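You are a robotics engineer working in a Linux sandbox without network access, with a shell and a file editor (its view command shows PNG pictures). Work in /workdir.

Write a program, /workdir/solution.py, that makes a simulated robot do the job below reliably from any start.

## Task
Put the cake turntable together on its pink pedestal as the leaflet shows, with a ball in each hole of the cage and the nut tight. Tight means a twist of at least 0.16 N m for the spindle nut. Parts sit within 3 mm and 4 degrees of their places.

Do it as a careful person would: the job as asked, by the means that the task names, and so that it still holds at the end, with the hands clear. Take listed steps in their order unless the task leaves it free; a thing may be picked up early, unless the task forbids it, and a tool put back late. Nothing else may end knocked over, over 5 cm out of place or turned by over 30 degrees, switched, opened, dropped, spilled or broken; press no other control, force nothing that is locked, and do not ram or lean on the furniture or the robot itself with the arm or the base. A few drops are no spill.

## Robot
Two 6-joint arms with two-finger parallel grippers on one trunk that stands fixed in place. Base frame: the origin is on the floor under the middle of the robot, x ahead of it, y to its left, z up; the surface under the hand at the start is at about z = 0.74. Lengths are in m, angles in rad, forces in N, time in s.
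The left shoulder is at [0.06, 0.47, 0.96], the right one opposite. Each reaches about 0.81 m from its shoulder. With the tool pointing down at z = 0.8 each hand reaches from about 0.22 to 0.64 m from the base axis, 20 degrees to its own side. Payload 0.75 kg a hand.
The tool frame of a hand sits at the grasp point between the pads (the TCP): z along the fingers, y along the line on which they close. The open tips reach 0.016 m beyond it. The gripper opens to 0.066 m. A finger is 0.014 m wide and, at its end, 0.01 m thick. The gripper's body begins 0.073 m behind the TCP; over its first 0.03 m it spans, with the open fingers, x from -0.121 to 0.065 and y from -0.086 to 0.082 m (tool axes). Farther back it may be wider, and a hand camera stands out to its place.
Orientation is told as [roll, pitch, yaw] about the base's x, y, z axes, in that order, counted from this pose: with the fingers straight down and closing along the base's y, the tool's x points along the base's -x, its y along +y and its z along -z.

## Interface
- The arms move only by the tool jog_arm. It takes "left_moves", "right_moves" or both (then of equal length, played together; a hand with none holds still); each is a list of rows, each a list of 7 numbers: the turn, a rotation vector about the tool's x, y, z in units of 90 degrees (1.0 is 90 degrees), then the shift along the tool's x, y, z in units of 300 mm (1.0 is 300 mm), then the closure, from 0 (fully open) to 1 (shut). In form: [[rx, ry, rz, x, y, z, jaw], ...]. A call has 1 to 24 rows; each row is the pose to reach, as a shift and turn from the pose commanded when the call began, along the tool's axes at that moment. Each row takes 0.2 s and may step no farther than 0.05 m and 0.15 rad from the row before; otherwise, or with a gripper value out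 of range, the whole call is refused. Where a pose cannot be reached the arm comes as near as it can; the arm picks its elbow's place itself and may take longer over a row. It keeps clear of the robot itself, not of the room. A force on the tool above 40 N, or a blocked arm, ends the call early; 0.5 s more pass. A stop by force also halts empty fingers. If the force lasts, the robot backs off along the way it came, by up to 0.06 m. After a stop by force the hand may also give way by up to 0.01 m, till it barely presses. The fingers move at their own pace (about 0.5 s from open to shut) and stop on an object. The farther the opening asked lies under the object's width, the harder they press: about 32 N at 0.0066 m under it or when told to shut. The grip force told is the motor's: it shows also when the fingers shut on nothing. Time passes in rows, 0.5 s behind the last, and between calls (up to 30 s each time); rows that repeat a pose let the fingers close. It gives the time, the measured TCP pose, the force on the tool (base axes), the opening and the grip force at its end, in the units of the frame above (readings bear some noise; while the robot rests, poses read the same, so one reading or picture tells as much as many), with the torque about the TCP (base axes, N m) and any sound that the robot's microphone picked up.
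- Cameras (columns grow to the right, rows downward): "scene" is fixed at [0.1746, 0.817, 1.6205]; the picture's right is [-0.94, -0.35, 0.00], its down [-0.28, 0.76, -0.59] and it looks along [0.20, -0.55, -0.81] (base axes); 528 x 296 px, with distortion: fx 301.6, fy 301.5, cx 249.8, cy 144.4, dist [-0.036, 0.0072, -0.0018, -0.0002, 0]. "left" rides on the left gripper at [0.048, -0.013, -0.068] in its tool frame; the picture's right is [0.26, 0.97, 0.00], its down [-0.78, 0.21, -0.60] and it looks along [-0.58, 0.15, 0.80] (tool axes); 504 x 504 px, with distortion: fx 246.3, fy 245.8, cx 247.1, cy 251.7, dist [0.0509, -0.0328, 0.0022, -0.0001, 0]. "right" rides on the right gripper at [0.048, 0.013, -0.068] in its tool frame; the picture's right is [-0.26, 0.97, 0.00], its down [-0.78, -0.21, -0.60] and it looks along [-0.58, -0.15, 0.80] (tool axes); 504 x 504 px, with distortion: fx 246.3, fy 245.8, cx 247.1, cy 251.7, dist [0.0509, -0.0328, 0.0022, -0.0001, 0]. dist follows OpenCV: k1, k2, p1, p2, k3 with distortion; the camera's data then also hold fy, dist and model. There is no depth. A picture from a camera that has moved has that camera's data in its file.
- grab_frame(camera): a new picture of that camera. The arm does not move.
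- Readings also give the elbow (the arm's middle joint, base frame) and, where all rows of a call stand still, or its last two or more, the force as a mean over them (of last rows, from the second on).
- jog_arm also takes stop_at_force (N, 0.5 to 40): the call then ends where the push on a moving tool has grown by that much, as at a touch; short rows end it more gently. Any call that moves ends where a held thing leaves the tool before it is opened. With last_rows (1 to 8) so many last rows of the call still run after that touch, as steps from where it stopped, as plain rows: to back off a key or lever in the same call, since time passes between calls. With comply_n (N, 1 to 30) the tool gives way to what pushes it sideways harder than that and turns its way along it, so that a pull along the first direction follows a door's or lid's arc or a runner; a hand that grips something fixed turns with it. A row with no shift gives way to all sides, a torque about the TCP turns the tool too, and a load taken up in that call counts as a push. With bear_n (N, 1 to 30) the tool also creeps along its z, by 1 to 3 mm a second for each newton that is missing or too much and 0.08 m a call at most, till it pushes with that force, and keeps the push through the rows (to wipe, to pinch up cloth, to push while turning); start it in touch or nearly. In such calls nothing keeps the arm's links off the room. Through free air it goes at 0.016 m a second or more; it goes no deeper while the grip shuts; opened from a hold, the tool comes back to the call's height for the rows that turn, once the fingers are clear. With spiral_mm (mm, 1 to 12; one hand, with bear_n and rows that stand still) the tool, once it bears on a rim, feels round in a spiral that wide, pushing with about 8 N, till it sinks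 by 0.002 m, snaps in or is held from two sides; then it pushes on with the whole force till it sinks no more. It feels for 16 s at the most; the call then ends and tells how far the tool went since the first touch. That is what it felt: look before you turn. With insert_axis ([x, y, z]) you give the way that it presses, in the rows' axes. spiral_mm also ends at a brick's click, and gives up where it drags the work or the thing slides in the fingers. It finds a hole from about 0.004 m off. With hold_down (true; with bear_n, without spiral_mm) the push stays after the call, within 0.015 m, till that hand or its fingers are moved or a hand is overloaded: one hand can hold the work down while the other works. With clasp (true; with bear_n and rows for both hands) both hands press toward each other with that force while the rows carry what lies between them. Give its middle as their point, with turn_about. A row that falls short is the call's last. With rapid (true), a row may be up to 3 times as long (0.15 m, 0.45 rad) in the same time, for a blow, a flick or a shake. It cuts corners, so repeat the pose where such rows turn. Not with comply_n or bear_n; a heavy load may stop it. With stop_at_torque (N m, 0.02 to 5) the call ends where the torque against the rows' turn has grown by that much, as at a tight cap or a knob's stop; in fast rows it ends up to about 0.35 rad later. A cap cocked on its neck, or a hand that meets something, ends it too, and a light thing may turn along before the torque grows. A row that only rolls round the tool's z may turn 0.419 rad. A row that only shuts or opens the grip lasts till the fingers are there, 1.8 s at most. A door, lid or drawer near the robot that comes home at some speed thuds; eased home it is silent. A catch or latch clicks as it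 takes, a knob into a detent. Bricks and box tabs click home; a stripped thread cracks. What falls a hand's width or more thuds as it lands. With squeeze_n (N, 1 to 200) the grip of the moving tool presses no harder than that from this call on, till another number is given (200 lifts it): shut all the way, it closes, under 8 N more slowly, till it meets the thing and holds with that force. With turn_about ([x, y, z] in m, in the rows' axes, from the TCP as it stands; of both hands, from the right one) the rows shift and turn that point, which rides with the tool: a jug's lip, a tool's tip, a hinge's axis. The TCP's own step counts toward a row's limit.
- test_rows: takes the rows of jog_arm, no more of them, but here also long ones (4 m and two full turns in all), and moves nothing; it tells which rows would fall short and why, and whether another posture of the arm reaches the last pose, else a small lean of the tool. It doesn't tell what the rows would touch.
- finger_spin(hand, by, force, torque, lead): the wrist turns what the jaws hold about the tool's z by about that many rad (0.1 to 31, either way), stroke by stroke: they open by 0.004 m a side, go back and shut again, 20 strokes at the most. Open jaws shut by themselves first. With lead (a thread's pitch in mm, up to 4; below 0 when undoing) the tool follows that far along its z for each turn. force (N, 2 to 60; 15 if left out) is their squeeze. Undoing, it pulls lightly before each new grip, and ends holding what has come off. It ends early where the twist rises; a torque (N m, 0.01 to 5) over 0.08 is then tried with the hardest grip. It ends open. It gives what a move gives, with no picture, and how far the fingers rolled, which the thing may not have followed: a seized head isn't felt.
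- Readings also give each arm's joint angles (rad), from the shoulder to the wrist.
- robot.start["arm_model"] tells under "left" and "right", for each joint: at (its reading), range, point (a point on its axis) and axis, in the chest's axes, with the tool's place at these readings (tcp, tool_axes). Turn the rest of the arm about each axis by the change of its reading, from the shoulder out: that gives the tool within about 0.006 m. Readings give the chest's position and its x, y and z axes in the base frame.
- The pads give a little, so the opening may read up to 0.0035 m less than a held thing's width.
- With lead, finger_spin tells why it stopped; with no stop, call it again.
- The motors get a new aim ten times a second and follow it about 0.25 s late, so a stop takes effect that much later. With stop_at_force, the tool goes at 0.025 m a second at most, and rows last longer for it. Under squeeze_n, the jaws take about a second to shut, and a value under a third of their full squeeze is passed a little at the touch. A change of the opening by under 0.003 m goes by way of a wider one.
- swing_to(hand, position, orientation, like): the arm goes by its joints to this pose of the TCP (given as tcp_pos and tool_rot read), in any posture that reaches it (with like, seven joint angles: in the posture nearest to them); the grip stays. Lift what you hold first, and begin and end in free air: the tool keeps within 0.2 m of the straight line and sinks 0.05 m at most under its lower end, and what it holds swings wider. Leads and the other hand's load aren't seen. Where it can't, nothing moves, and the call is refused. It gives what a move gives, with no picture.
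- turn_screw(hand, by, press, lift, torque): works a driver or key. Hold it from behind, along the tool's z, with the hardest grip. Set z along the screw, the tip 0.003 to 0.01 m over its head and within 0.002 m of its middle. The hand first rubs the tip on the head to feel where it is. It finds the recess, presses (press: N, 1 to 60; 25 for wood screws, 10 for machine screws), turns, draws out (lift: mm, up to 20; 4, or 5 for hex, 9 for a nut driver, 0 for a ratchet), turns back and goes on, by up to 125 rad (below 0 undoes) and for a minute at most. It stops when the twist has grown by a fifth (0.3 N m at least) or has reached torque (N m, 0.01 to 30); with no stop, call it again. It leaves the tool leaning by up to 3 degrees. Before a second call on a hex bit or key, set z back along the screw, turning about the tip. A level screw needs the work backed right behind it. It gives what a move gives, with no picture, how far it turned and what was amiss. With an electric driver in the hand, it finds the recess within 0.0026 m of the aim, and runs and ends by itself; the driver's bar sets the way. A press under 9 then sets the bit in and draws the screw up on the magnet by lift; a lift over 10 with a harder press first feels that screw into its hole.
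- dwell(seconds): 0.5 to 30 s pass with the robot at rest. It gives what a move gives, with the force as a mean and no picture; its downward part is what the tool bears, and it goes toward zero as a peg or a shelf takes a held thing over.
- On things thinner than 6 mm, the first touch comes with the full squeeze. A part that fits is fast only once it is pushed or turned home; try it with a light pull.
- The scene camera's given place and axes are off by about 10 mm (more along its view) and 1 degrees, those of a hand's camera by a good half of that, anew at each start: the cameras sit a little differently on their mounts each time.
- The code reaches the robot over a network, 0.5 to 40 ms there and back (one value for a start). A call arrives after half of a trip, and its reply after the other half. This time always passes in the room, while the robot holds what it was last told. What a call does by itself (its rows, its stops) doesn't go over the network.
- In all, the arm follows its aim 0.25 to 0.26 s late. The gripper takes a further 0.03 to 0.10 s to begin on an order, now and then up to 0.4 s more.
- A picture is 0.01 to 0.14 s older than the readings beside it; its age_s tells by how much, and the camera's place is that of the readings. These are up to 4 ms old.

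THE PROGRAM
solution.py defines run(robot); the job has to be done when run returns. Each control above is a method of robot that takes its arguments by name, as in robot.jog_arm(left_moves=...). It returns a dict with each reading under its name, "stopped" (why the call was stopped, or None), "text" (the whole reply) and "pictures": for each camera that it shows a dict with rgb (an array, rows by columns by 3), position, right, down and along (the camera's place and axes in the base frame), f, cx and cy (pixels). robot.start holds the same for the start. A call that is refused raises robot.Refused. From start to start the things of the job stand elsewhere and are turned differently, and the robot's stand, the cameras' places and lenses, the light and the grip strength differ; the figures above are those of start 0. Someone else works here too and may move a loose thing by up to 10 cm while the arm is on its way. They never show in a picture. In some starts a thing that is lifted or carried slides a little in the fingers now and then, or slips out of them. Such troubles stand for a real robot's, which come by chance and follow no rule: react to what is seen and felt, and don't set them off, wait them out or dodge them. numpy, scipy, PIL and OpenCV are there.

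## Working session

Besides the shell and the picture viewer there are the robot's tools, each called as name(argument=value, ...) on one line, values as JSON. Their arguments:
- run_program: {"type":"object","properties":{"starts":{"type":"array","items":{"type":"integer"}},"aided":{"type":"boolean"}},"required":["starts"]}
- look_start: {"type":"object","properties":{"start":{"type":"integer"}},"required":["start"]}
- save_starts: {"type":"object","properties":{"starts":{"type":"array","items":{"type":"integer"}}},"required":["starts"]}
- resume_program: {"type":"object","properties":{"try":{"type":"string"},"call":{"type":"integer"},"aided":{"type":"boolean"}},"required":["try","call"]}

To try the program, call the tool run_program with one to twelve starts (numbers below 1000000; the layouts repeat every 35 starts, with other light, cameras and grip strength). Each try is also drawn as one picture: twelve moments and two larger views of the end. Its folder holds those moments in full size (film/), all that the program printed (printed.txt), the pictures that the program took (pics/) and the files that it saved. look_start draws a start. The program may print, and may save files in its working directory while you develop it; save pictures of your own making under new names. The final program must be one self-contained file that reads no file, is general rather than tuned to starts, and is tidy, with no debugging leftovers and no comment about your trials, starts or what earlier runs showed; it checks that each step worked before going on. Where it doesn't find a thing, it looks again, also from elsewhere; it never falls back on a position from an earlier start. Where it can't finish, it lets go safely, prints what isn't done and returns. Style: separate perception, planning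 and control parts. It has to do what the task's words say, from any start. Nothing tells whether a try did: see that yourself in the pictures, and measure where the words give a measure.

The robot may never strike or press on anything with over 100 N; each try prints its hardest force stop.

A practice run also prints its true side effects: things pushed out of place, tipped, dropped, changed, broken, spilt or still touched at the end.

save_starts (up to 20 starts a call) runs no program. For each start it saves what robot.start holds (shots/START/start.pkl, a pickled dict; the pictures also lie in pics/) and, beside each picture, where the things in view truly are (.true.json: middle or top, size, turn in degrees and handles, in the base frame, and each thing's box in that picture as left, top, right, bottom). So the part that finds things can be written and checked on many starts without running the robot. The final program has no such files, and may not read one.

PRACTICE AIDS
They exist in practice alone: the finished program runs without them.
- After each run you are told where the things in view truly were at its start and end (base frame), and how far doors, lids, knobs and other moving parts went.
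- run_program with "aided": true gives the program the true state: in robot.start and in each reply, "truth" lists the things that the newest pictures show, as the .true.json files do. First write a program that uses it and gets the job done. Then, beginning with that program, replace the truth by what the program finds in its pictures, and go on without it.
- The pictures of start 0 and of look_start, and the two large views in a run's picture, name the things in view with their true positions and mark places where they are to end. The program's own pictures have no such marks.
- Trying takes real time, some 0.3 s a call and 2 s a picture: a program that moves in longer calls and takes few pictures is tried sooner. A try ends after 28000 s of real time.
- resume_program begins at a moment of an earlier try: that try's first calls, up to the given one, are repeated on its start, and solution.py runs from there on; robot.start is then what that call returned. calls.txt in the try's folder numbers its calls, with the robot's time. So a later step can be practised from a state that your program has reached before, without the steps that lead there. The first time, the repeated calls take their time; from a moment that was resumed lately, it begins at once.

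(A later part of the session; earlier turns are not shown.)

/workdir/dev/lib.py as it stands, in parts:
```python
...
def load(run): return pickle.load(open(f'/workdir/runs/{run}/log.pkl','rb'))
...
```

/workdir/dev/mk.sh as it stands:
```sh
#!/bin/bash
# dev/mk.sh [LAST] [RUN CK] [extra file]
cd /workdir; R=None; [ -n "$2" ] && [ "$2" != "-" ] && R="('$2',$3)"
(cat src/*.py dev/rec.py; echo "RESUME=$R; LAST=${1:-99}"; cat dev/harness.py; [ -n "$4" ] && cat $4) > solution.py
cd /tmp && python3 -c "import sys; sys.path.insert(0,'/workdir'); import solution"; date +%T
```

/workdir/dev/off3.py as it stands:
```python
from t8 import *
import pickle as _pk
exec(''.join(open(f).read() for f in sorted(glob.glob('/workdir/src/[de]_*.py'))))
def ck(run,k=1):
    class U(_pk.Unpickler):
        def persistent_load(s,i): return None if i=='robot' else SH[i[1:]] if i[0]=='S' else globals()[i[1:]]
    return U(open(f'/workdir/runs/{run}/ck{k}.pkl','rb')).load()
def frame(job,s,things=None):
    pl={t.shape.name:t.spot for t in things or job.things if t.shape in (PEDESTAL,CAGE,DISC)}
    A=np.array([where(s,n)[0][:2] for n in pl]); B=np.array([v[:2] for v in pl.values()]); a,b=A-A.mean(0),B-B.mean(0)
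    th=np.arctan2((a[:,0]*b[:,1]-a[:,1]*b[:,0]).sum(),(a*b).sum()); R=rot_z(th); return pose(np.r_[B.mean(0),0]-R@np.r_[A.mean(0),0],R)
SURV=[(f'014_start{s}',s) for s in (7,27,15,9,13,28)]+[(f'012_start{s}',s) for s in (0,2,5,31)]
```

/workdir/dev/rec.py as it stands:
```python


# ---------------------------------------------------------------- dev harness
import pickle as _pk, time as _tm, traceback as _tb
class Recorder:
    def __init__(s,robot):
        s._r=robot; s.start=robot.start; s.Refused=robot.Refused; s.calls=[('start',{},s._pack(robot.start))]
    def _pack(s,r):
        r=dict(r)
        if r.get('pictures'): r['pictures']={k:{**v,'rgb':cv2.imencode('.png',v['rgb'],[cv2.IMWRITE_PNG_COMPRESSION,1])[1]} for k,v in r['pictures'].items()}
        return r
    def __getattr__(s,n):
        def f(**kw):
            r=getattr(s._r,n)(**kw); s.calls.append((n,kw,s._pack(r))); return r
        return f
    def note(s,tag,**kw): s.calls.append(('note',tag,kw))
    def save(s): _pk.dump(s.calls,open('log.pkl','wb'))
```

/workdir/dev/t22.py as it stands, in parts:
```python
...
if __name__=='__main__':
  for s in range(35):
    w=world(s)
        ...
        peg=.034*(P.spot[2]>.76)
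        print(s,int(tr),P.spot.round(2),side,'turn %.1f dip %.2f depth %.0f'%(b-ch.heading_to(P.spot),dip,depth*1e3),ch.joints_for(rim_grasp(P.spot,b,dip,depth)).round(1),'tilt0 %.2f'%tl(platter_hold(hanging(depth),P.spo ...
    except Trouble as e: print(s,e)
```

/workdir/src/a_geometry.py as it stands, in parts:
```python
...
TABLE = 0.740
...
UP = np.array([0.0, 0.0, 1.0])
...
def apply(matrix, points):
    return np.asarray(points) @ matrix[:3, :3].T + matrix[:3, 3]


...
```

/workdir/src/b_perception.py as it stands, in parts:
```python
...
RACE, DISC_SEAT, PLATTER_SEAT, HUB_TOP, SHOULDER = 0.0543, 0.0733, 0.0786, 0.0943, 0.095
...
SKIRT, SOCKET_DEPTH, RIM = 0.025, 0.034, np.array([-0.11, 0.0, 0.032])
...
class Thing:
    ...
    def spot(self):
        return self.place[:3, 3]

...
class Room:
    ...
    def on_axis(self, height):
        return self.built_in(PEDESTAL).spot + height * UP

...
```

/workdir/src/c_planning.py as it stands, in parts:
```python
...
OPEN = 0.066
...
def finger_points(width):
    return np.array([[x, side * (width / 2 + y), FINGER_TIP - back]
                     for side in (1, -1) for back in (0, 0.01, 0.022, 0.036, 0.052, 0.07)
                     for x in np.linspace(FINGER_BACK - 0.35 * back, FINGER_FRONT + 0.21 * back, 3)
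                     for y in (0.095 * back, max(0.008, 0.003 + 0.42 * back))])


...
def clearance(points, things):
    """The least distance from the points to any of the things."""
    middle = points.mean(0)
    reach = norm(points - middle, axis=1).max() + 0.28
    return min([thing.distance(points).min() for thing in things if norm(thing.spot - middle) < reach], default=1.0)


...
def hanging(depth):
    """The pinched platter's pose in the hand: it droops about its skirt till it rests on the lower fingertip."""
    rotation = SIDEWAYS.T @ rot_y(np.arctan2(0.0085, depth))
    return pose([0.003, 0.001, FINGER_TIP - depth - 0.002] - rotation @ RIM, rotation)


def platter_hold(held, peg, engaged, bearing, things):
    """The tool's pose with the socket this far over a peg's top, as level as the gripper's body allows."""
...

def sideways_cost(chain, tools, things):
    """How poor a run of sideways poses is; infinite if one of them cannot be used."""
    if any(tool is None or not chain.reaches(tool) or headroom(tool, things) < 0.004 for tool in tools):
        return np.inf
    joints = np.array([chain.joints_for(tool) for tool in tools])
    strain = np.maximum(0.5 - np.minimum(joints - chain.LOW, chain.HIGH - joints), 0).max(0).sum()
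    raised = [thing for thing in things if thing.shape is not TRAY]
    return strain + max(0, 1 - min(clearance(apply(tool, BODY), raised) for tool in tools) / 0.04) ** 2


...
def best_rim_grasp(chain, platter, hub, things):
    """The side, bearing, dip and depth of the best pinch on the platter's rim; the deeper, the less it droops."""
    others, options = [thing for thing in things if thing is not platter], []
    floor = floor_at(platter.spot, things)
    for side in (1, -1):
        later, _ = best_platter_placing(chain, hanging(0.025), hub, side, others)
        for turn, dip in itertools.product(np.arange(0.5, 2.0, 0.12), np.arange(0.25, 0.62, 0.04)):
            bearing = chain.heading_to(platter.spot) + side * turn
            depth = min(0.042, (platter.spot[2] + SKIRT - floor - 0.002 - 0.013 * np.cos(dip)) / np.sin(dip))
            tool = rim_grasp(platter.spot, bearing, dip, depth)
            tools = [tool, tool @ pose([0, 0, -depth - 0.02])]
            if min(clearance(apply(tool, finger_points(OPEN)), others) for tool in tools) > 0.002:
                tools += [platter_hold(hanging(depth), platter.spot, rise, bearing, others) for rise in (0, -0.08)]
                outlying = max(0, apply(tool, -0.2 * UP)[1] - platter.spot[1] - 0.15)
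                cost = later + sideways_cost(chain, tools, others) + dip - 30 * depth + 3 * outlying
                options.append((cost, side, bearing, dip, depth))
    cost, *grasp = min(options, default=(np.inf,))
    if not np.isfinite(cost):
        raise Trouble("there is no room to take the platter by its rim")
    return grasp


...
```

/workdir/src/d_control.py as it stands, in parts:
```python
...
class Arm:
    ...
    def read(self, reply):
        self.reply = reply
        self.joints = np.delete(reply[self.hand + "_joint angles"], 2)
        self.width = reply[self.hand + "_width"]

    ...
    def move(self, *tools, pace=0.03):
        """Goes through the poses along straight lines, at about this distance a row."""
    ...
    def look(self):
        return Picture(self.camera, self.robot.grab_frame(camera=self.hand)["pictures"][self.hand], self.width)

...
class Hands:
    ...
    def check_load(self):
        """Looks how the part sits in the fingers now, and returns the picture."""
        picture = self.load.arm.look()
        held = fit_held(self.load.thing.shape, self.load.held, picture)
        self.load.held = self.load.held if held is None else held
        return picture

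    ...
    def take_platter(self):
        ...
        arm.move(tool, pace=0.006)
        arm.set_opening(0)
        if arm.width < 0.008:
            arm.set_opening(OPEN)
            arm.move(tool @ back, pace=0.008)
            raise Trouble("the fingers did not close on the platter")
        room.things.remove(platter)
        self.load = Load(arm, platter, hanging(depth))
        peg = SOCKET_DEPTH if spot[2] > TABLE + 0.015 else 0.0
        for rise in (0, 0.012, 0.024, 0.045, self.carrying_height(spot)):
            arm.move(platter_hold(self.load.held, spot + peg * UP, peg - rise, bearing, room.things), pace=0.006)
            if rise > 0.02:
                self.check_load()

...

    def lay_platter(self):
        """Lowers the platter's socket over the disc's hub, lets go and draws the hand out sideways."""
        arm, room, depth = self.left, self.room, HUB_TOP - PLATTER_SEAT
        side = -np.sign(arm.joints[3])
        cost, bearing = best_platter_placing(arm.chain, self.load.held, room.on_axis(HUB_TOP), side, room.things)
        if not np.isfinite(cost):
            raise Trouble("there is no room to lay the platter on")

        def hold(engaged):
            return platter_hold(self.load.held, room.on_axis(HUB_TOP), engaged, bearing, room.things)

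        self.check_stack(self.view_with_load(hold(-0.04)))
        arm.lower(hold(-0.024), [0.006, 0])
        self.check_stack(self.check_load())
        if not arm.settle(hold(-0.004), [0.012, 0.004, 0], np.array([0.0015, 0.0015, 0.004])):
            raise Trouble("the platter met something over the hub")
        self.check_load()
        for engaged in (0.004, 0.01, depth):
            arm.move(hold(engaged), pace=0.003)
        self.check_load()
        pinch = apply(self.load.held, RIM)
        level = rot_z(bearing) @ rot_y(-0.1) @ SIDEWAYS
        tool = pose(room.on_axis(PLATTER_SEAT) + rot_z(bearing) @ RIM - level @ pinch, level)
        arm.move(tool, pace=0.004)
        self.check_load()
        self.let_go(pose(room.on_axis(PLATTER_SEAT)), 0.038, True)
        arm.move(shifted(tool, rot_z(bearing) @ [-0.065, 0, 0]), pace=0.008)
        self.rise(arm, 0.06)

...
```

```bash
cd /workdir; export OMP_NUM_THREADS=1 OPENBLAS_NUM_THREADS=1; python3 - <<'E'
p='src/c_planning.py'; s=open(p).read()
s=s.replace('''def sideways_cost(''','''def platter_lift(held, spot, bearing, things):
    """Poses that draw the platter off its post, or up from the tray, with the post's top on the socket's axis."""
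    post = SOCKET_DEPTH if spot[2] > TABLE + 0.015 else 0.0
    first = max(0, TABLE + 0.026 - spot[2])
    return [platter_hold(held, spot + post * UP, post - first - rise, bearing, things) for rise in (0, 0.012, 0.024, 0.045)]


def sideways_cost(''')
s=s.replace("tools += [platter_hold(hanging(depth), platter.spot, rise, bearing, others) for rise in (0, -0.08)]","tools += platter_lift(hanging(depth), platter.spot, bearing, others)")
s=s.replace("for turn, dip in itertools.product(np.arange(0.5, 2.0, 0.12), np.arange(0.25, 0.62, 0.04)):","for turn, dip in itertools.product(np.arange(0.5, 1.9, 0.15), np.arange(0.25, 0.62, 0.05)):")
s=s.replace("            if min(clearance(apply(tool, finger_points(OPEN)), others) for tool in tools) > 0.002:","            fingers = min(clearance(apply(tool, finger_points(OPEN)), others) for tool in tools)\n            if fingers > 0.002 and np.isfinite(sideways_cost(chain, tools, others)):")
open(p,'w').write(s)
p='src/d_control.py'; s=open(p).read()
a=s.index("        peg = SOCKET_DEPTH if spot[2]"); b=s.index("    def lay_platter")
s=s[:a]+'''        for tool in platter_lift(self.load.held, spot, bearing, room.things):
            arm.move(tool, pace=0.006)
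            arm.look()
        self.check_load()
        arm.move(platter_hold(self.load.held, np.r_[spot[:2], max(spot[2], room.on_axis(HUB_TOP)[2])], -0.04, bearing, room.things), pace=0.012)

'''+s[b:]
open(p,'w').write(s)
E
cd dev; sed -i 's/for s in range(35):/for s in (2,7,15,16,18,21,22,23,24,26,27,32,34):/; s/tl(platter_hold(hanging(depth),P.spot+peg\*UP,peg,b,O))/tl(platter_lift(hanging(depth),P.spot,b,O)[0])/' t22.py; python3 t22.py
```

```text
2 0 [0.42 0.72 0.74] 1 turn 0.6 dip 0.50 depth 31 [-0.   0.6  2.3 -1.8  1.   1.3] tilt0 0.32 | 0.5 turn 0.7 [ 1.   0.9  2.2 -1.7  1.8  1.5] 0.02 1.4s
7 1 [0.41 0.5  0.74] 1 turn 0.9 dip 0.45 depth 25 [ 0.7  0.6  2.3 -1.3  1.2  1.3] tilt0 0.42 | 0.6 turn 0.6 [ 1.3  0.9  2.  -2.1  1.8  1.4] 0.04 1.9s
15 0 [0.37 0.67 0.74] -1 turn -0.8 dip 0.50 depth 31 [-1.3  0.6  2.4  1.5  1.1  1.8] tilt0 0.32 | 0.5 turn -0.6 [-0.2  0.9  2.2  1.9  1.8  1.6] 0.02 1.2s
16 0 [0.37 0.51 0.74] 1 turn 0.8 dip 0.50 depth 31 [ 0.8  0.6  2.5 -1.4  1.1  1.5] tilt0 0.32 | 0.5 turn 0.6 [ 1.2  0.9  2.2 -2.   1.8  1.5] 0.02 1.2s
18 0 [0.41 0.6  0.74] -1 turn -0.8 dip 0.50 depth 31 [-1.1  0.6  2.4  1.5  1.1  1.8] tilt0 0.32 | 0.5 turn -0.6 [0.  0.9 2.1 2.  1.8 1.7] 0.02 1.4s
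21 0 [0.43 0.68 0.74] 1 turn 0.7 dip 0.50 depth 31 [ 0.1  0.6  2.4 -1.8  1.   1.4] tilt0 0.32 | 0.4 turn 0.5 [ 0.9  0.9  2.  -2.3  1.7  1.4] 0.02 1.1s
22 0 [0.38 0.67 0.74] -1 turn -0.8 dip 0.50 depth 31 [-1.3  0.6  2.4  1.5  1.1  1.8] tilt0 0.32 | 0.5 turn -0.7 [-0.4  0.9  2.4  1.5  1.8  1.4] 0.02 1.6s
23 0 [0.4  0.6  0.74] -1 turn -0.8 dip 0.50 depth 31 [-1.2  0.6  2.4  1.5  1.1  1.7] tilt0 0.32 | 0.5 turn -0.7 [-0.1  0.9  2.2  1.8  1.8  1.6] 0.02 1.6s
24 1 [0.38 0.49 0.74] -1 turn -0.8 dip 0.50 depth 23 [-1.   0.5  2.5  1.4  1.1  1.7] tilt0 0.44 | 0.7 turn -0.8 [-0.2  0.9  2.2  1.5  1.9  1.6] 0.06 1.1s
26 1 [0.37 0.6  0.74] -1 turn -1.2 dip 0.50 depth 23 [-1.2  0.7  2.1  1.   1.3  2. ] tilt0 0.36 | 0.7 turn -0.7 [-0.4  0.9  2.4  1.5  1.9  1.4] 0.06 3.3s
27 0 [0.41 0.77 0.74] 1 turn 0.7 dip 0.50 depth 31 [-0.2  0.6  2.3 -1.8  1.   1.3] tilt0 0.32 | 0.5 turn 0.7 [ 1.   0.9  2.2 -1.8  1.8  1.5] 0.02 1.4s
32 0 [0.38 0.68 0.74] 1 turn 0.8 dip 0.50 depth 31 [ 0.1  0.6  2.3 -1.5  1.1  1.3] tilt0 0.32 | 0.5 turn 0.6 [ 1.   0.9  2.2 -2.   1.8  1.5] 0.02 1.5s
34 0 [0.39 0.69 0.74] 1 turn 0.8 dip 0.50 depth 31 [ 0.1  0.6  2.3 -1.5  1.1  1.3] tilt0 0.32 | 0.5 turn 0.6 [ 1.   0.9  2.2 -1.9  1.8  1.5] 0.02 1.8s
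```

```bash
cd /workdir; dev/mk.sh
```

```text
12:51:25
```

run_program(starts=[0,7,20,27])

```text
start 0: the program ran to its end; ended at 986 s after 555 calls; force stops 0; side effects: none; picture: runs/021_start0/film.png
truly, at the start (base frame, m): turntable pedestal middle [0.339, 0.259, 0.794], turned 121.0 degrees; brass bush middle [0.279, 0.496, 0.761], turned -35.0 degrees; ball cage middle [0.38, 0.01, 0.753], turned -90.0 degrees; steel ball middle [0.403, -0.073, 0.753], turned -52.0 degrees; steel ball middle [0.54, 0.161, 0.749], turned -116.0 degrees; steel ball middle [0.445, 0.112, 0.749], turned 119.0 degrees; steel ball middle [0.425, -0.061, 0.753], turned -113.0 degrees; steel ball middle [0.57, -0.13, 0.753], turned -156.0 degrees; steel ball middle [0.386, -0.168, 0.753], turned -80.0 degrees; bearing disc middle [0.54, 0.01, 0.754], turned -90.0 degrees; turntable platter middle [0.505, 0.565, 0.789], turned -90.0 degrees; spindle nut middle [0.338, 0.494, 0.75], turned -76.0 degrees; bearing tray middle [0.46, -0.045, 0.746], turned -90.0 degrees; turntable leaflet middle [0.742, 0.26, 0.873], turned -90.0 degrees
truly, at the end (base frame, m): turntable pedestal middle [0.349, 0.275, 0.794], turned 111.0 degrees; turntable platter middle [0.35, 0.275, 0.839], turned -144.0 degrees; platter tray middle [0.457, 0.566, 0.772], turned -90.0 degrees
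[75] the bush is not on its seat. [483] the nut does not get tight. [487] the pedestal is not where it was. ok 13

start 7: the program ran to its end; ended at 311 s after 116 calls; force stops 0; side effects: none; picture: runs/021_start7/film.png
truly, at the start (base frame, m): turntable pedestal middle [0.446, 0.099, 0.794], turned 173.0 degrees; brass bush middle [0.593, 0.147, 0.761], turned -79.0 degrees; ball cage middle [0.43, -0.14, 0.753], turned -90.0 degrees; steel ball middle [0.513, -0.285, 0.753], turned 42.0 degrees; steel ball middle [0.374, -0.381, 0.749], turned -136.0 degrees; steel ball middle [0.304, -0.173, 0.749], turned -154.0 degrees; steel ball middle [0.316, -0.073, 0.749], turned 37.0 degrees; steel ball middle [0.619, 0.083, 0.749], turned 36.0 degrees; steel ball middle [0.586, 0.0, 0.749], turned -83.0 degrees; bearing disc middle [0.59, -0.14, 0.754], turned -90.0 degrees; turntable platter middle [0.411, 0.505, 0.763], turned 164.0 degrees; spindle nut middle [0.314, 0.39, 0.746], turned 47.0 degrees; bearing tray middle [0.51, -0.195, 0.746], turned -90.0 degrees; platter tray middle [0.505, 0.421, 0.772], turned -92.0 degrees
truly, at the end (base frame, m): turntable pedestal middle [0.446, 0.099, 0.794], turned 173.0 degrees; brass bush middle [0.446, 0.099, 0.816], turned -90.0 degrees; ball cage middle [0.446, 0.099, 0.804], turned -150.0 degrees; steel ball middle [0.513, -0.285, 0.753], turned 42.0 degrees; steel ball middle [0.374, -0.381, 0.749], turned -136.0 degrees; steel ball middle [0.304, -0.173, 0.749], turned -154.0 degrees; steel ball middle [0.316, -0.073, 0.749], turned 37.0 degrees; steel ball middle [0.619, 0.083, 0.749], turned 36.0 degrees; steel ball middle [0.586, 0.0, 0.749], turned -83.0 degrees; bearing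 disc middle [0.59, -0.14, 0.754], turned -90.0 degrees; turntable platter middle [0.411, 0.505, 0.763], turned 164.0 degrees; spindle nut middle [0.314, 0.39, 0.746], turned 47.0 degrees; platter tray middle [0.505, 0.421, 0.772], turned -92.0 degrees; bearing tray middle [0.51, -0.195, 0.746], turned -90.0 degrees
[105] no hand can bring the ball. [107] no hand can bring the ball. [109] no hand can bring the ball. [111] no hand can bring the ball. [113] no hand can bring the ball. [115] no hand can bring the ball. FAILED 3 ball 1

start 20: the program ran to its end; ended at 941 s after 467 calls; force stops 0; side effects: none; picture: runs/021_start20/film.png
truly, at the start (base frame, m): turntable pedestal middle [0.535, 0.129, 0.794], turned 136.0 degrees; brass bush middle [0.555, 0.284, 0.761], turned 89.0 degrees; ball cage middle [0.427, -0.072, 0.753], turned -4.0 degrees; steel ball middle [0.426, -0.339, 0.749], turned 4.0 degrees; steel ball middle [0.649, -0.193, 0.753], turned 161.0 degrees; steel ball middle [0.551, -0.232, 0.756], turned 159.0 degrees; steel ball middle [0.353, 0.146, 0.749], turned -16.0 degrees; steel ball middle [0.486, -0.301, 0.749], turned 46.0 degrees; steel ball middle [0.445, -0.223, 0.753], turned 123.0 degrees; bearing disc middle [0.59, -0.09, 0.754], turned -90.0 degrees; turntable platter middle [0.555, 0.465, 0.789], turned -90.0 degrees; spindle nut middle [0.319, 0.537, 0.746], turned -16.0 degrees; platter tray middle [0.51, 0.465, 0.772], turned -90.0 degrees; bearing tray middle [0.51, -0.145, 0.746], turned -90.0 degrees; turntable leaflet middle [0.792, 0.16, 0.873], turned -90.0 degrees
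truly, at the end (base frame, m): turntable pedestal middle [0.535, 0.129, 0.794], turned 136.0 degrees; ball cage middle [0.535, 0.129, 0.804], turned 15.0 degrees; bearing disc middle [0.535, 0.128, 0.824], turned -46.0 degrees; turntable platter middle [0.555, 0.465, 0.789], turned -90.0 degrees; spindle nut middle [0.319, 0.537, 0.746], turned -16.0 degrees; turntable leaflet middle [0.792, 0.16, 0.873], turned -90.0 degrees; bearing tray middle [0.508, -0.14, 0.746], turned -91.0 degrees; platter tray middle [0.51, 0.465, 0.772], turned -90.0 degrees
[225] the fingers met something beside the ball. P)), pace=0.012)
    ~~~~~~~~^^^^^^^^^^^^^^^^^^^^^^^^^^^^^^^^^^^^^^^^^^^^^^^^^^^^^^^^^^^^^^^^^^^^^^^^^^^^^^^^^^^^^^^^^^
  File "solution.py", line 1780, in _move
    r=_move0(s,*t,**k)
  File "solution.py", line 1184, in move
    joints = self.chain.joints_for(tool)
  File "solution.py", line 129, in joints_for
    true = self.inverse(shifted(tool, -self.errors[9:]))
                        ~~~~~~~^^^^^^^^^^^^^^^^^^^^^^^^
  File "solution.py", line 62, in shifted
    return pose(matrix[:3, 3] + by, matrix[:3, :3])
                ~~~~~~^^^^^^^
TypeError: 'NoneType' object is not subscriptable

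start 27: the program ran to its end; ended at 863 s after 436 calls; force stops 0; side effects: none; picture: runs/021_start27/film.png
truly, at the start (base frame, m): turntable pedestal middle [0.486, 0.357, 0.794], turned -84.0 degrees; brass bush middle [0.607, 0.343, 0.761], turned -75.0 degrees; ball cage middle [0.38, 0.11, 0.753], turned -90.0 degrees; steel ball middle [0.535, -0.049, 0.753], turned -107.0 degrees; steel ball middle [0.488, -0.058, 0.753], turned 22.0 degrees; steel ball middle [0.421, -0.145, 0.749], turned 138.0 degrees; steel ball middle [0.364, 0.283, 0.749], turned 87.0 degrees; steel ball middle [0.546, 0.001, 0.756], turned 8.0 degrees; steel ball middle [0.58, -0.047, 0.753], turned -110.0 degrees; bearing disc middle [0.556, 0.109, 0.754], turned 167.0 degrees; turntable platter middle [0.406, 0.772, 0.763], turned 170.0 degrees; spindle nut middle [0.314, 0.494, 0.746], turned -87.0 degrees; bearing tray middle [0.46, 0.055, 0.746], turned -90.0 degrees; turntable leaflet middle [0.742, 0.36, 0.873], turned -90.0 degrees
truly, at the end (base frame, m): turntable pedestal middle [0.483, 0.355, 0.794], turned -81.0 degrees; turntable platter middle [0.483, 0.355, 0.839], turned 118.0 degrees; platter tray middle [0.454, 0.682, 0.772], turned -89.0 degrees; turntable leaflet middle [0.742, 0.36, 0.873], turned -90.0 degrees
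ok 13
```

```bash
cd /workdir; wc -l src/*.py | tail -1; sed -n '/STEP 11/,/STEP 13/p' runs/021_start0/dev.txt | cut -c1-170 | grep -v "fit nut" | head -120
```

```text
 1732 total
346 STEP 11 starting the nut
347   l move [343.6, 494.3, 817.2] lean 0.00 miss [-1.0, 0.9, -0.4] w 44.1 
349   l move [340.6, 495.1, 787.4] lean 0.00 miss [-0.7, 0.8, -0.9] w 44.1 
351   l move [340.5, 495.1, 770.7] lean 0.00 miss [-1.3, -0.4, 0.1] w 44.1 
352   l move [340.5, 495.1, 762.3] lean 0.00 miss [-1.0, 0.2, -0.5] w 44.1 
353   l jaw 0 w 27.0 32.1 
354   l move [340.5, 495.1, 802.3] lean 0.00 miss [0.7, 0.9, 1.0] w 27.0 
356   l move [342.7, 261.2, 897.8] lean 0.00 miss [-0.6, 3.2, -1.0] w 27.0 
357   held nut [-0.0, 0.4, 16.7] [-12.0, 29.8, -999.5] at [341.7, 264.4, 879.9] [-25.5, -7.4]
357   fit turntable [343.9, 261.1, 741.3] moved [1.2, -0.1, 0.2] tilt [-4.2, -1.3] 0.812 56
358   l move [344.1, 261.1, 878.9] lean 0.00 miss [0.1, 0.9, 1.1] w 27.0 
359   held nut [-0.1, 0.2, 17.4] [-63.5, 59.3, -996.2] at [344.2, 262.4, 862.1] [-81.5, 28.2]
359   fit turntable [343.9, 261.0, 741.1] moved [0.4, 0.1, -0.1] tilt [-4.3, 0.3] 0.845 60
360   l move [344.3, 260.9, 872.5] lean 0.00 miss [0.4, 0.8, -1.5] w 27.0 
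361   l move [344.3, 260.9, 869.5] lean 0.00 miss [0.2, 1.0, -0.2] w 27.0 
362   l move [344.3, 260.9, 862.7] lean 0.00 miss [-0.5, 0.3, 0.9] w 27.0 
363   roll -2.700 -> -2.686 wind 0.07 -0.03 [343.4, 261.4, 861.3] 
364   l jaw 0.044 w 43.8 0.2 
365   l move [344.3, 260.9, 907.7] lean 0.00 miss [-0.6, 1.7, 2.2] w 43.8 
366   fit turntable [343.7, 261.6, 741.2] moved [0.1, 0.6, 0.1] tilt [-0.2, -4.6] 0.871 81
366 cpu 0.964
366 STEP 12 tightening the nut
369   l move [343.2, 262.1, 888.9] lean 0.00 miss [1.3, 0.8, 1.6] w 37.8 
370   fit turntable [344.2, 261.0, 741.2] moved [0.5, -0.2, 0.0] tilt [-3.2, 0.8] 0.883 68
371   l move [344.5, 261.9, 874.9] lean 0.00 miss [1.1, 1.1, 0.8] w 37.8 
372   l move [344.5, 261.9, 866.9] lean 0.00 miss [0.5, 1.2, 0.0] w 37.8 
373   l move [344.5, 261.9, 862.9] lean 0.00 miss [0.4, 1.4, 0.4] w 37.8 
374   l jaw 0 w 26.6 17.7 
375   roll -2.700 -> -2.688 wind 0.02 0.11 [343.3, 261.8, 860.9] 
377   l jaw 0.038 w 37.8 0.0 
378   roll 2.700 -> 2.698 wind -0.09 0.01 [343.1, 262.1, 858.4] 
379   l jaw 0 w 27.0 17.8 
380   roll -2.700 -> -2.684 wind 0.05 0.12 [342.2, 261.5, 857.3] 
382   l jaw 0.038 w 38.0 0.0 
383   roll 2.700 -> 2.697 wind -0.09 -0.01 [342.5, 262.0, 857.0] 
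384   l jaw 0 w 27.3 18.2 
385   roll -2.700 -> -2.686 wind 0.03 0.04 [342.6, 261.2, 856.7] 
387   l jaw 0.038 w 38.3 0.1 
388   roll 2.700 -> 2.697 wind -0.09 -0.03 [342.4, 262.6, 856.2] 
389   l jaw 0 w 26.7 17.9 
390   roll -2.700 -> -2.683 wind 0.06 0.13 [342.3, 261.8, 855.5] 
392   l jaw 0.038 w 37.5 0.0 
393   roll 2.700 -> 2.697 wind -0.09 -0.06 [341.9, 263.0, 854.4] 
394   l jaw 0 w 26.7 18.1 
395   roll -2.700 -> -2.684 wind 0.05 0.13 [341.4, 261.6, 853.8] 
397   l jaw 0.038 w 37.7 0.1 
398   roll 2.700 -> 2.700 wind -0.07 0.03 [342.6, 262.1, 853.3] 
399   l jaw 0 w 27.2 18.1 
400   roll -2.700 -> -2.667 wind 0.18 0.26 [342.5, 262.0, 853.3] 
402   l jaw 0.038 w 37.7 0.0 
403   roll 2.700 -> 2.702 wind -0.06 0.04 [342.8, 262.3, 853.1] 
404   l jaw 0 w 26.7 17.5 
405   roll -2.700 -> -0.531 wind 0.00 -0.12 [342.5, 261.7, 852.6] stopped in row 9 (left hand): the torque grew by the amount asked; the commanded pose is now the measure
407   l jaw 0 w 26.9 31.4 
408   roll -0.541 -> -0.501 wind 0.23 0.14 [341.4, 262.8, 853.3] 
409   roll -0.551 -> -0.515 wind 0.20 0.09 [341.4, 262.8, 853.3] 
410   roll -0.561 -> -0.517 wind 0.26 0.07 [341.4, 262.8, 853.3] 
411   roll -0.571 -> -0.529 wind 0.24 0.07 [341.4, 262.8, 853.3] 
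412   roll -0.581 -> -0.541 wind 0.23 0.08 [340.9, 262.2, 853.3] 
413   roll -0.591 -> -0.548 wind 0.25 0.07 [340.9, 262.2, 853.3] 
414   roll -0.601 -> -0.559 wind 0.24 0.08 [340.9, 262.2, 853.3] 
415   roll -0.611 -> -0.567 wind 0.26 0.07 [341.0, 262.2, 853.7] 
416   roll -0.621 -> -0.585 wind 0.20 0.08 [341.0, 262.2, 853.7] 
417   roll -0.631 -> -0.590 wind 0.24 0.08 [341.0, 262.2, 853.7] 
418   roll -0.641 -> -0.600 wind 0.24 0.07 [341.0, 262.2, 853.7] 
419   roll -0.651 -> -0.611 wind 0.23 0.03 [341.0, 262.2, 853.7] 
420   roll -0.661 -> -0.618 wind 0.25 0.05 [341.0, 262.2, 853.7] 
421   roll -0.671 -> -0.635 wind 0.20 0.09 [341.0, 262.2, 853.7] 
422   roll -0.681 -> -0.639 wind 0.24 0.07 [341.0, 262.2, 853.7] 
423   roll -0.691 -> -0.653 wind 0.21 0.04 [341.4, 261.9, 853.7] 
424   roll -0.701 -> -0.660 wind 0.24 0.04 [341.7, 261.7, 853.7] 
425   roll -0.711 -> -0.675 wind 0.20 0.07 [341.7, 261.8, 853.7] 
426   roll -0.721 -> -0.682 wind 0.22 0.02 [341.1, 263.0, 853.7] 
427   roll -0.731 -> -0.689 wind 0.24 0.07 [341.4, 262.7, 853.7] 
428   l jaw 0.038 w 37.9 0.1 
429   roll 2.700 -> 2.724 wind 0.11 -0.07 [346.4, 259.1, 862.8] 
430   l jaw 0 w 26.6 18.5 
431   roll -2.700 -> 0.984 wind 0.00 -0.08 [332.1, 245.7, 862.9] stopped in row 6 (left hand): the held thing left the tool; the commanded pose is now the measured one
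433   l jaw 0 w 0.0 0.8 
434   roll 0.974 -> 0.990 wind 0.05 0.17 [333.7, 245.2, 859.4] 
435   roll 0.964 -> 0.986 wind 0.09 0.13 [333.7, 245.2, 859.4] 
436   roll 0.954 -> 0.976 wind 0.09 0.17 [333.7, 245.2, 859.4] 
437   roll 0.944 -> 0.963 wind 0.07 0.23 [333.7, 245.2, 859.4] 
438   roll 0.934 -> 0.953 wind 0.07 0.2 [333.7, 245.2, 859.4] 
439   roll 0.924 -> 0.937 wind 0.03 0.0 [333.1, 245.7, 858.9] 
440   roll 0.914 -> 0.937 wind 0.10 0.19 [333.4, 245.7, 858.9] 
441   roll 0.904 -> 0.922 wind 0.06 0.0 [333.1, 245.9, 858.4] 
442   roll 0.894 -> 0.915 wind 0.09 0.18 [333.1, 245.9, 858.4] 
443   roll 0.884 -> 0.906 wind 0.09 0.2 [332.9, 246.1, 857.7] 
444   roll 0.874 -> 0.894 wind 0.08 0.03 [332.5, 245.5, 857.3] 
445   roll 0.864 -> 0.887 wind 0.10 0.19 [332.8, 245.6, 858.0] 
446   roll 0.854 -> 0.881 wind 0.13 0.21 [332.7, 245.7, 857.3] 
447   roll 0.844 -> 0.873 wind 0.15 0.1 [332.7, 245.7, 857.3] 
448   roll 0.834 -> 0.860 wind 0.12 0.18 [332.7, 245.7, 857.3] 
449   roll 0.824 -> 0.841 wind 0.06 0.07 [332.5, 245.9, 857.0] 
450   roll 0.814 -> 0.841 wind 0.13 0.19 [332.7, 246.1, 857.0] 
451   roll 0.804 -> 0.831 wind 0.13 0.1 [332.7, 246.1, 857.0] 
452   roll 0.794 -> 0.820 wind 0.12 0.21 [332.9, 246.0, 857.7] 
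453   roll 0.784 -> 0.810 wind 0.12 0.13 [332.9, 246.0, 857.7] 
454   l jaw 0.038 w 38.0 0.1 
455   roll 2.700 -> 2.700 wind -0.07 0.04 [347.5, 260.6, 857.4] 
456   l jaw 0 w 26.6 18.6 
457   roll -2.700 -> 0.557 wind 0.00 0.07 [334.9, 259.5, 853.2] stopped in row 7 (left hand): the held thing left the tool; the commanded pose is now the measured one
459   l jaw 0 w 0.1 25.0 
460   roll 0.547 -> 0.567 wind 0.08 0.03 [336.3, 257.2, 853.4] 
461   roll 0.537 -> 0.560 wind 0.10 0.24 [336.1, 257.3, 853.4] 
462   roll 0.527 -> 0.546 wind 0.07 0.04 [336.4, 257.1, 853.7] 
463   roll 0.517 -> 0.546 wind 0.15 0.23 [336.0, 257.4, 853.3] 
464   roll 0.507 -> 0.525 wind 0.06 0.2 [336.7, 256.0, 853.8] 
465   roll 0.497 -> 0.517 wind 0.08 0.26 [336.7, 256.0, 853.8] 
466   roll 0.487 -> 0.511 wind 0.11 0.26 [336.7, 256.0, 853.8] 
467   roll 0.477 -> 0.504 wind 0.13 0.2 [336.7, 256.0, 853.8] 
468   roll 0.467 -> 0.494 wind 0.13 0.28 [336.7, 256.0, 853.8] 
469   roll 0.457 -> 0.485 wind 0.14 0.25 [337.3, 255.5, 854.2] 
470   roll 0.447 -> 0.475 wind 0.14 0.29 [337.3, 255.5, 854.2] 
471   roll 0.437 -> 0.469 wind 0.17 0.24 [337.5, 255.8, 854.2] 
472   roll 0.427 -> 0.454 wind 0.13 0.32 [337.4, 255.9, 854.2] 
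473   roll 0.417 -> 0.452 wind 0.19 0.27 [337.4, 255.9, 854.2] 
474   roll 0.407 -> 0.440 wind 0.18 0.28 [337.4, 255.9, 854.2] 
475   roll 0.397 -> 0.429 wind 0.17 0.26 [337.4, 255.9, 854.2] 
```

```bash
cd /workdir; tail -22 runs/021_start20/dev.txt | cut -c1-150; echo; grep -n -B12 '!!' runs/021_start20/dev.txt | head -16| cut -c1-150; echo; sed -n '/STEP 0/,/STEP 1 /p' runs/021_start7/dev.txt;  grep -B9 'bush is not' runs/021_start0/dev.txt | cut -c1-150; sed -n '/STEP 13/,$p' runs/021_start27/dev.txt | cut -c1-150
```

```text
434   l move [536.5, 131.7, 878.9] lean 0.72 miss [1.1, 0.3, 0.1] w 38.9 
435   l move [536.5, 131.7, 861.9] lean 0.72 miss [1.0, 1.1, 1.9] w 38.9 
436   l move [536.5, 131.7, 877.9] lean 0.72 miss [-1.4, 1.8, -5.5] w 38.9 
437   l move [536.5, 131.7, 867.9] lean 0.72 miss [0.4, 0.7, -0.7] w 38.9 
438   l move [536.5, 131.7, 861.9] lean 0.72 miss [-0.5, 0.4, 1.2] w 38.9 
439   l move [536.5, 131.7, 854.9] lean 0.72 miss [0.7, -0.1, -0.9] w 38.9 
440   l move [536.5, 131.7, 848.9] lean 0.72 miss [2.0, -0.2, 3.4] w 38.9 
441   l move [536.5, 131.7, 842.9] lean 0.72 miss [2.2, -1.5, 9.0] w 38.9 
442   l move [536.5, 131.7, 887.9] lean 0.72 miss [-1.9, -0.2, -5.1] w 38.9 
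443   fit disc [537.5, 130.1, 858.2] moved [-0.0, 0.4, 0.0] tilt [151.9, -103.4] 0.627 32
443   held disc [13.8, 0.4, 21.4] [-778.4, -10.9, -627.7] at [537.5, 130.1, 858.2] [151.9, -103.4]
443   fit turntable [539.5, 128.0, 739.8] moved [0.0, 0.0, 0.0] tilt [0.0, 0.0] 0.0 0
455   l move [532.0, 132.6, 877.9] lean 0.89 miss [1.0, -0.5, 4.3] w 38.9 
457   l move [532.0, 132.6, 860.9] lean 0.89 miss [-0.4, 0.4, -3.8] w 38.9 
458   l move [532.0, 132.6, 876.9] lean 0.89 miss [-2.5, 0.6, -5.7] w 38.9 
461   l move [532.0, 132.6, 866.9] lean 0.89 miss [-1.6, -0.2, -2.7] w 38.9 
462   l move [532.0, 132.6, 860.9] lean 0.89 miss [-0.7, 0.1, -0.2] w 38.9 
463   l move [532.0, 132.6, 853.9] lean 0.89 miss [0.7, 1.3, -0.3] w 38.9 
464   l move [532.0, 132.6, 847.9] lean 0.89 miss [0.4, 1.3, -0.9] w 38.9 
465   l move [532.0, 132.6, 841.9] lean 0.89 miss [1.1, 0.4, 1.1] w 38.9 
466   l move [532.0, 132.6, 835.7] lean 0.89 miss [1.9, 0.8, 1.7] w 38.9 
467   l jaw 0.058 w 58.0 0.0 

238-212   l move [320.0, 500.0, 970.0] lean 0.00 miss [1.4, -0.2, 2.3] w 33.8 
239-213   r move [401.3, -48.4, 797.0] lean 0.00 miss [-1.5, -1.6, 2.5] w 17.0 
240-214   fit ball [400.5, -50.6, 783.2] moved [0.6, 2.2, 1.3] tilt [7.0, 0.7] 0.529 9
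241-214   held ball [0.0, 1.0, 16.7] [-2.5, 2.0, -1000.0] at [400.5, -50.6, 783.2] [7.0, 0.7]
242-215   r move [400.8, -50.6, 772.7] lean 0.00 miss [-1.6, -0.2, -0.9] w 17.0 
243-216   r move [400.8, -50.6, 764.7] lean 0.00 miss [-1.8, -2.5, -2.8] w 17.0 
244-217   r move [400.8, -50.6, 759.7] lean 0.00 miss [-0.4, -0.7, -0.5] w 17.0 
245-218   r jaw 0.034 w 34.1 0.1 
246-219   r move [400.8, -50.6, 804.7] lean 0.00 miss [-1.2, -0.0, -3.8] w 34.1 
247-221   r move [320.0, -500.0, 970.0] lean 0.00 miss [-1.1, 0.2, 0.4] w 34.1 
248-223   l move [400.2, -50.3, 816.9] lean 0.24 miss [-0.7, -0.7, 3.0] w 33.8 
249-225   l move [401.2, -52.4, 786.9] lean 0.24 miss [2.3, -3.4, 5.9] w 33.8 
250:225 !! Trouble: the fingers met something beside the ball.

0 STEP 0 finding the parts
40 cpu 57.169
40 platter [406.6, 509.5, 743.3]
40 pedestal [445.0, 102.2, 740.0]
40 disc [591.1, -136.4, 743.4]
40 cage [430.6, -137.2, 743.6]
40 leaflet [699.7, 115.9, 740.1]
40 tray [511.4, -191.5, 739.8]
40 tray [500.7, 425.0, 739.9]
40 bush [592.2, 152.1, 740.0]
40 nut [311.5, 392.5, 740.0]
40 post [545.7, 423.7, 743.9]
40 ball [316.2, -70.1, 740.0]
40 ball [583.7, 4.5, 740.0]
40 ball [375.8, -376.8, 740.0]
40 ball [615.0, 89.3, 740.0]
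40 ball [306.7, -169.6, 740.0]
40 ball [513.7, -281.4, 744.0]
40 STEP 1 the bush
68   l move [344.3, 260.9, 857.4] lean 0.01 miss [0.1, 0.1, 0.9] w 16.6 
69   l move [344.3, 260.9, 851.4] lean 0.01 miss [0.6, -0.6, -0.2] w 16.6 
70   l move [344.3, 260.9, 845.4] lean 0.01 miss [-0.1, 0.4, 0.7] w 16.6 
71   l move [344.3, 260.9, 839.4] lean 0.01 miss [0.3, -0.4, 0.8] w 16.6 
72   l move [344.3, 260.9, 830.2] lean 0.01 miss [0.4, -0.5, 1.1] w 16.6 
73   l jaw 0.04 w 39.6 0.1 
74   l move [344.3, 260.9, 875.2] lean 0.01 miss [-1.9, -0.8, -0.7] w 39.6 
75   fit turntable [343.2, 261.7, 740.7] moved [-0.5, 0.1, 0.1] tilt [4.3, -0.1] 0.854 82
75   fit bush [343.5, 261.7, 792.0] moved [-0.1, 0.1, -3.0] tilt [-13.6, 1.4] 0.879 29
75 !! Trouble: the bush is not on its seat.
393 STEP 13 the platter
395   l move [407.4, 772.4, 954.7] lean 0.00 miss [-15.2, -5.3, 2.0] w 38.5 
396   fit platter [407.4, 772.6, 745.4] moved [-0.0, 0.3, -0.3] tilt [-4.0, -2.5] 1.0 68
398   l move [384.3, 646.1, 842.8] lean 1.12 miss [-8.4, -5.2, -0.1] w 66.2 
399   l move [384.3, 646.1, 822.8] lean 1.12 miss [-8.0, -5.2, 2.3] w 66.2 
400   l move [384.3, 646.1, 812.8] lean 1.12 miss [-2.7, -2.5, 1.6] w 66.2 
401   fit platter's side [407.6, 771.3, 744.5] moved [0.2, -1.4, -0.9] tilt [1.7, -1.8] 0.938 288
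402   l move [387.4, 658.7, 804.7] lean 1.12 miss [-0.4, -2.5, -2.7] w 66.2 
403   l move [393.5, 688.0, 790.3] lean 1.12 miss [-2.0, -2.1, -0.1] w 65.6 
404   l jaw 0 w 23.4 33.0 
405   l move [394.8, 694.5, 830.2] lean 1.52 miss [-2.4, 0.5, -3.8] w 13.6 
407   l move [393.9, 690.0, 836.2] lean 1.60 miss [-4.4, 0.7, -4.1] w 13.6 
409   l move [393.2, 686.7, 843.1] lean 1.66 miss [-3.4, 0.4, -4.1] w 13.6 
411   l move [392.0, 681.1, 853.5] lean 1.78 miss [-3.6, 0.2, -4.6] w 13.6 
413   held platter [1.6, -61.1, 79.6] [0.3, 958.4, 285.4] at [403.8, 769.4, 804.4] [23.8, 89.7]
414   l move [390.2, 679.1, 911.8] lean 1.86 miss [-5.1, 2.3, -2.7] w 13.6 
415   l move [398.8, 313.2, 911.8] lean 1.86 miss [4.3, -3.0, 1.8] w 13.6 
416   held platter [1.4, -61.1, 79.1] [0.8, 958.4, 285.4] at [485.0, 353.7, 877.2] [3.0, 2.5]
416   fit turntable [481.9, 354.0, 739.8] moved [-1.4, 0.1, -1.9] tilt [4.5, -2.8] 0.853 29
417   l move [398.2, 313.3, 900.1] lean 1.86 miss [4.5, -3.3, 1.7] w 13.6 
418   l move [398.2, 313.3, 894.1] lean 1.86 miss [3.3, -1.9, 2.1] w 13.7 
419   held platter [1.5, -61.2, 79.1] [0.1, 958.4, 285.5] at [484.4, 353.4, 859.7] [-8.5, 12.7]
419   fit turntable [481.6, 355.1, 739.8] moved [-0.7, 1.3, 0.1] tilt [-1.7, 0.3] 0.8 28
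420   l move [397.4, 314.7, 886.2] lean 1.86 miss [0.9, -0.3, -0.4] w 13.7 
421   l move [397.4, 314.7, 878.2] lean 1.86 miss [-0.8, -0.6, 0.1] w 13.7 
422   l move [397.4, 314.7, 874.2] lean 1.86 miss [-1.1, -0.4, 0.6] w 13.7 
423   held platter [1.5, -61.3, 79.2] [2.5, 957.8, 287.4] at [480.5, 354.3, 838.2] [4.0, 0.3]
424   l move [397.2, 314.5, 866.0] lean 1.86 miss [0.0, -1.6, 1.3] w 13.7 
425   l move [397.2, 314.5, 860.0] lean 1.86 miss [-0.3, -1.3, -0.0] w 13.7 
426   l move [397.8, 314.8, 857.1] lean 1.83 miss [0.3, -0.2, 1.3] w 13.6 
427   held platter [2.2, -63.4, 77.7] [-7.4, 952.1, 305.7] at [480.5, 355.0, 816.8] [49.4, 13.1]
428   l move [398.0, 314.5, 851.5] lean 1.67 miss [-0.2, 0.0, 1.8] w 13.6 
429   held platter [2.0, -46.8, 88.2] [-12.7, 989.9, 140.9] at [481.2, 355.3, 815.7] [40.2, 5.1]
430   l jaw 0.038 w 37.5 0.0 
431   l move [339.0, 287.3, 851.5] lean 1.67 miss [51.0, 24.2, 2.8] w 37.5 
432   l move [339.0, 287.3, 911.5] lean 1.67 miss [52.2, 21.2, 3.9] w 37.8 
434   l move [481.4, 355.1, 1027.4] lean 0.00 miss [48.8, 26.7, 4.4] w 37.7 
435   fit platter [483.7, 354.8, 820.1] moved [2.3, -0.4, 1.7] tilt [-18.7, 5.7] 1.0 57
435 cpu 6.705
435 STEP 14
436   l move [320.0, 500.0, 970.0] lean 0.00 miss [44.9, 21.0, 1.9] w 37.7 
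```

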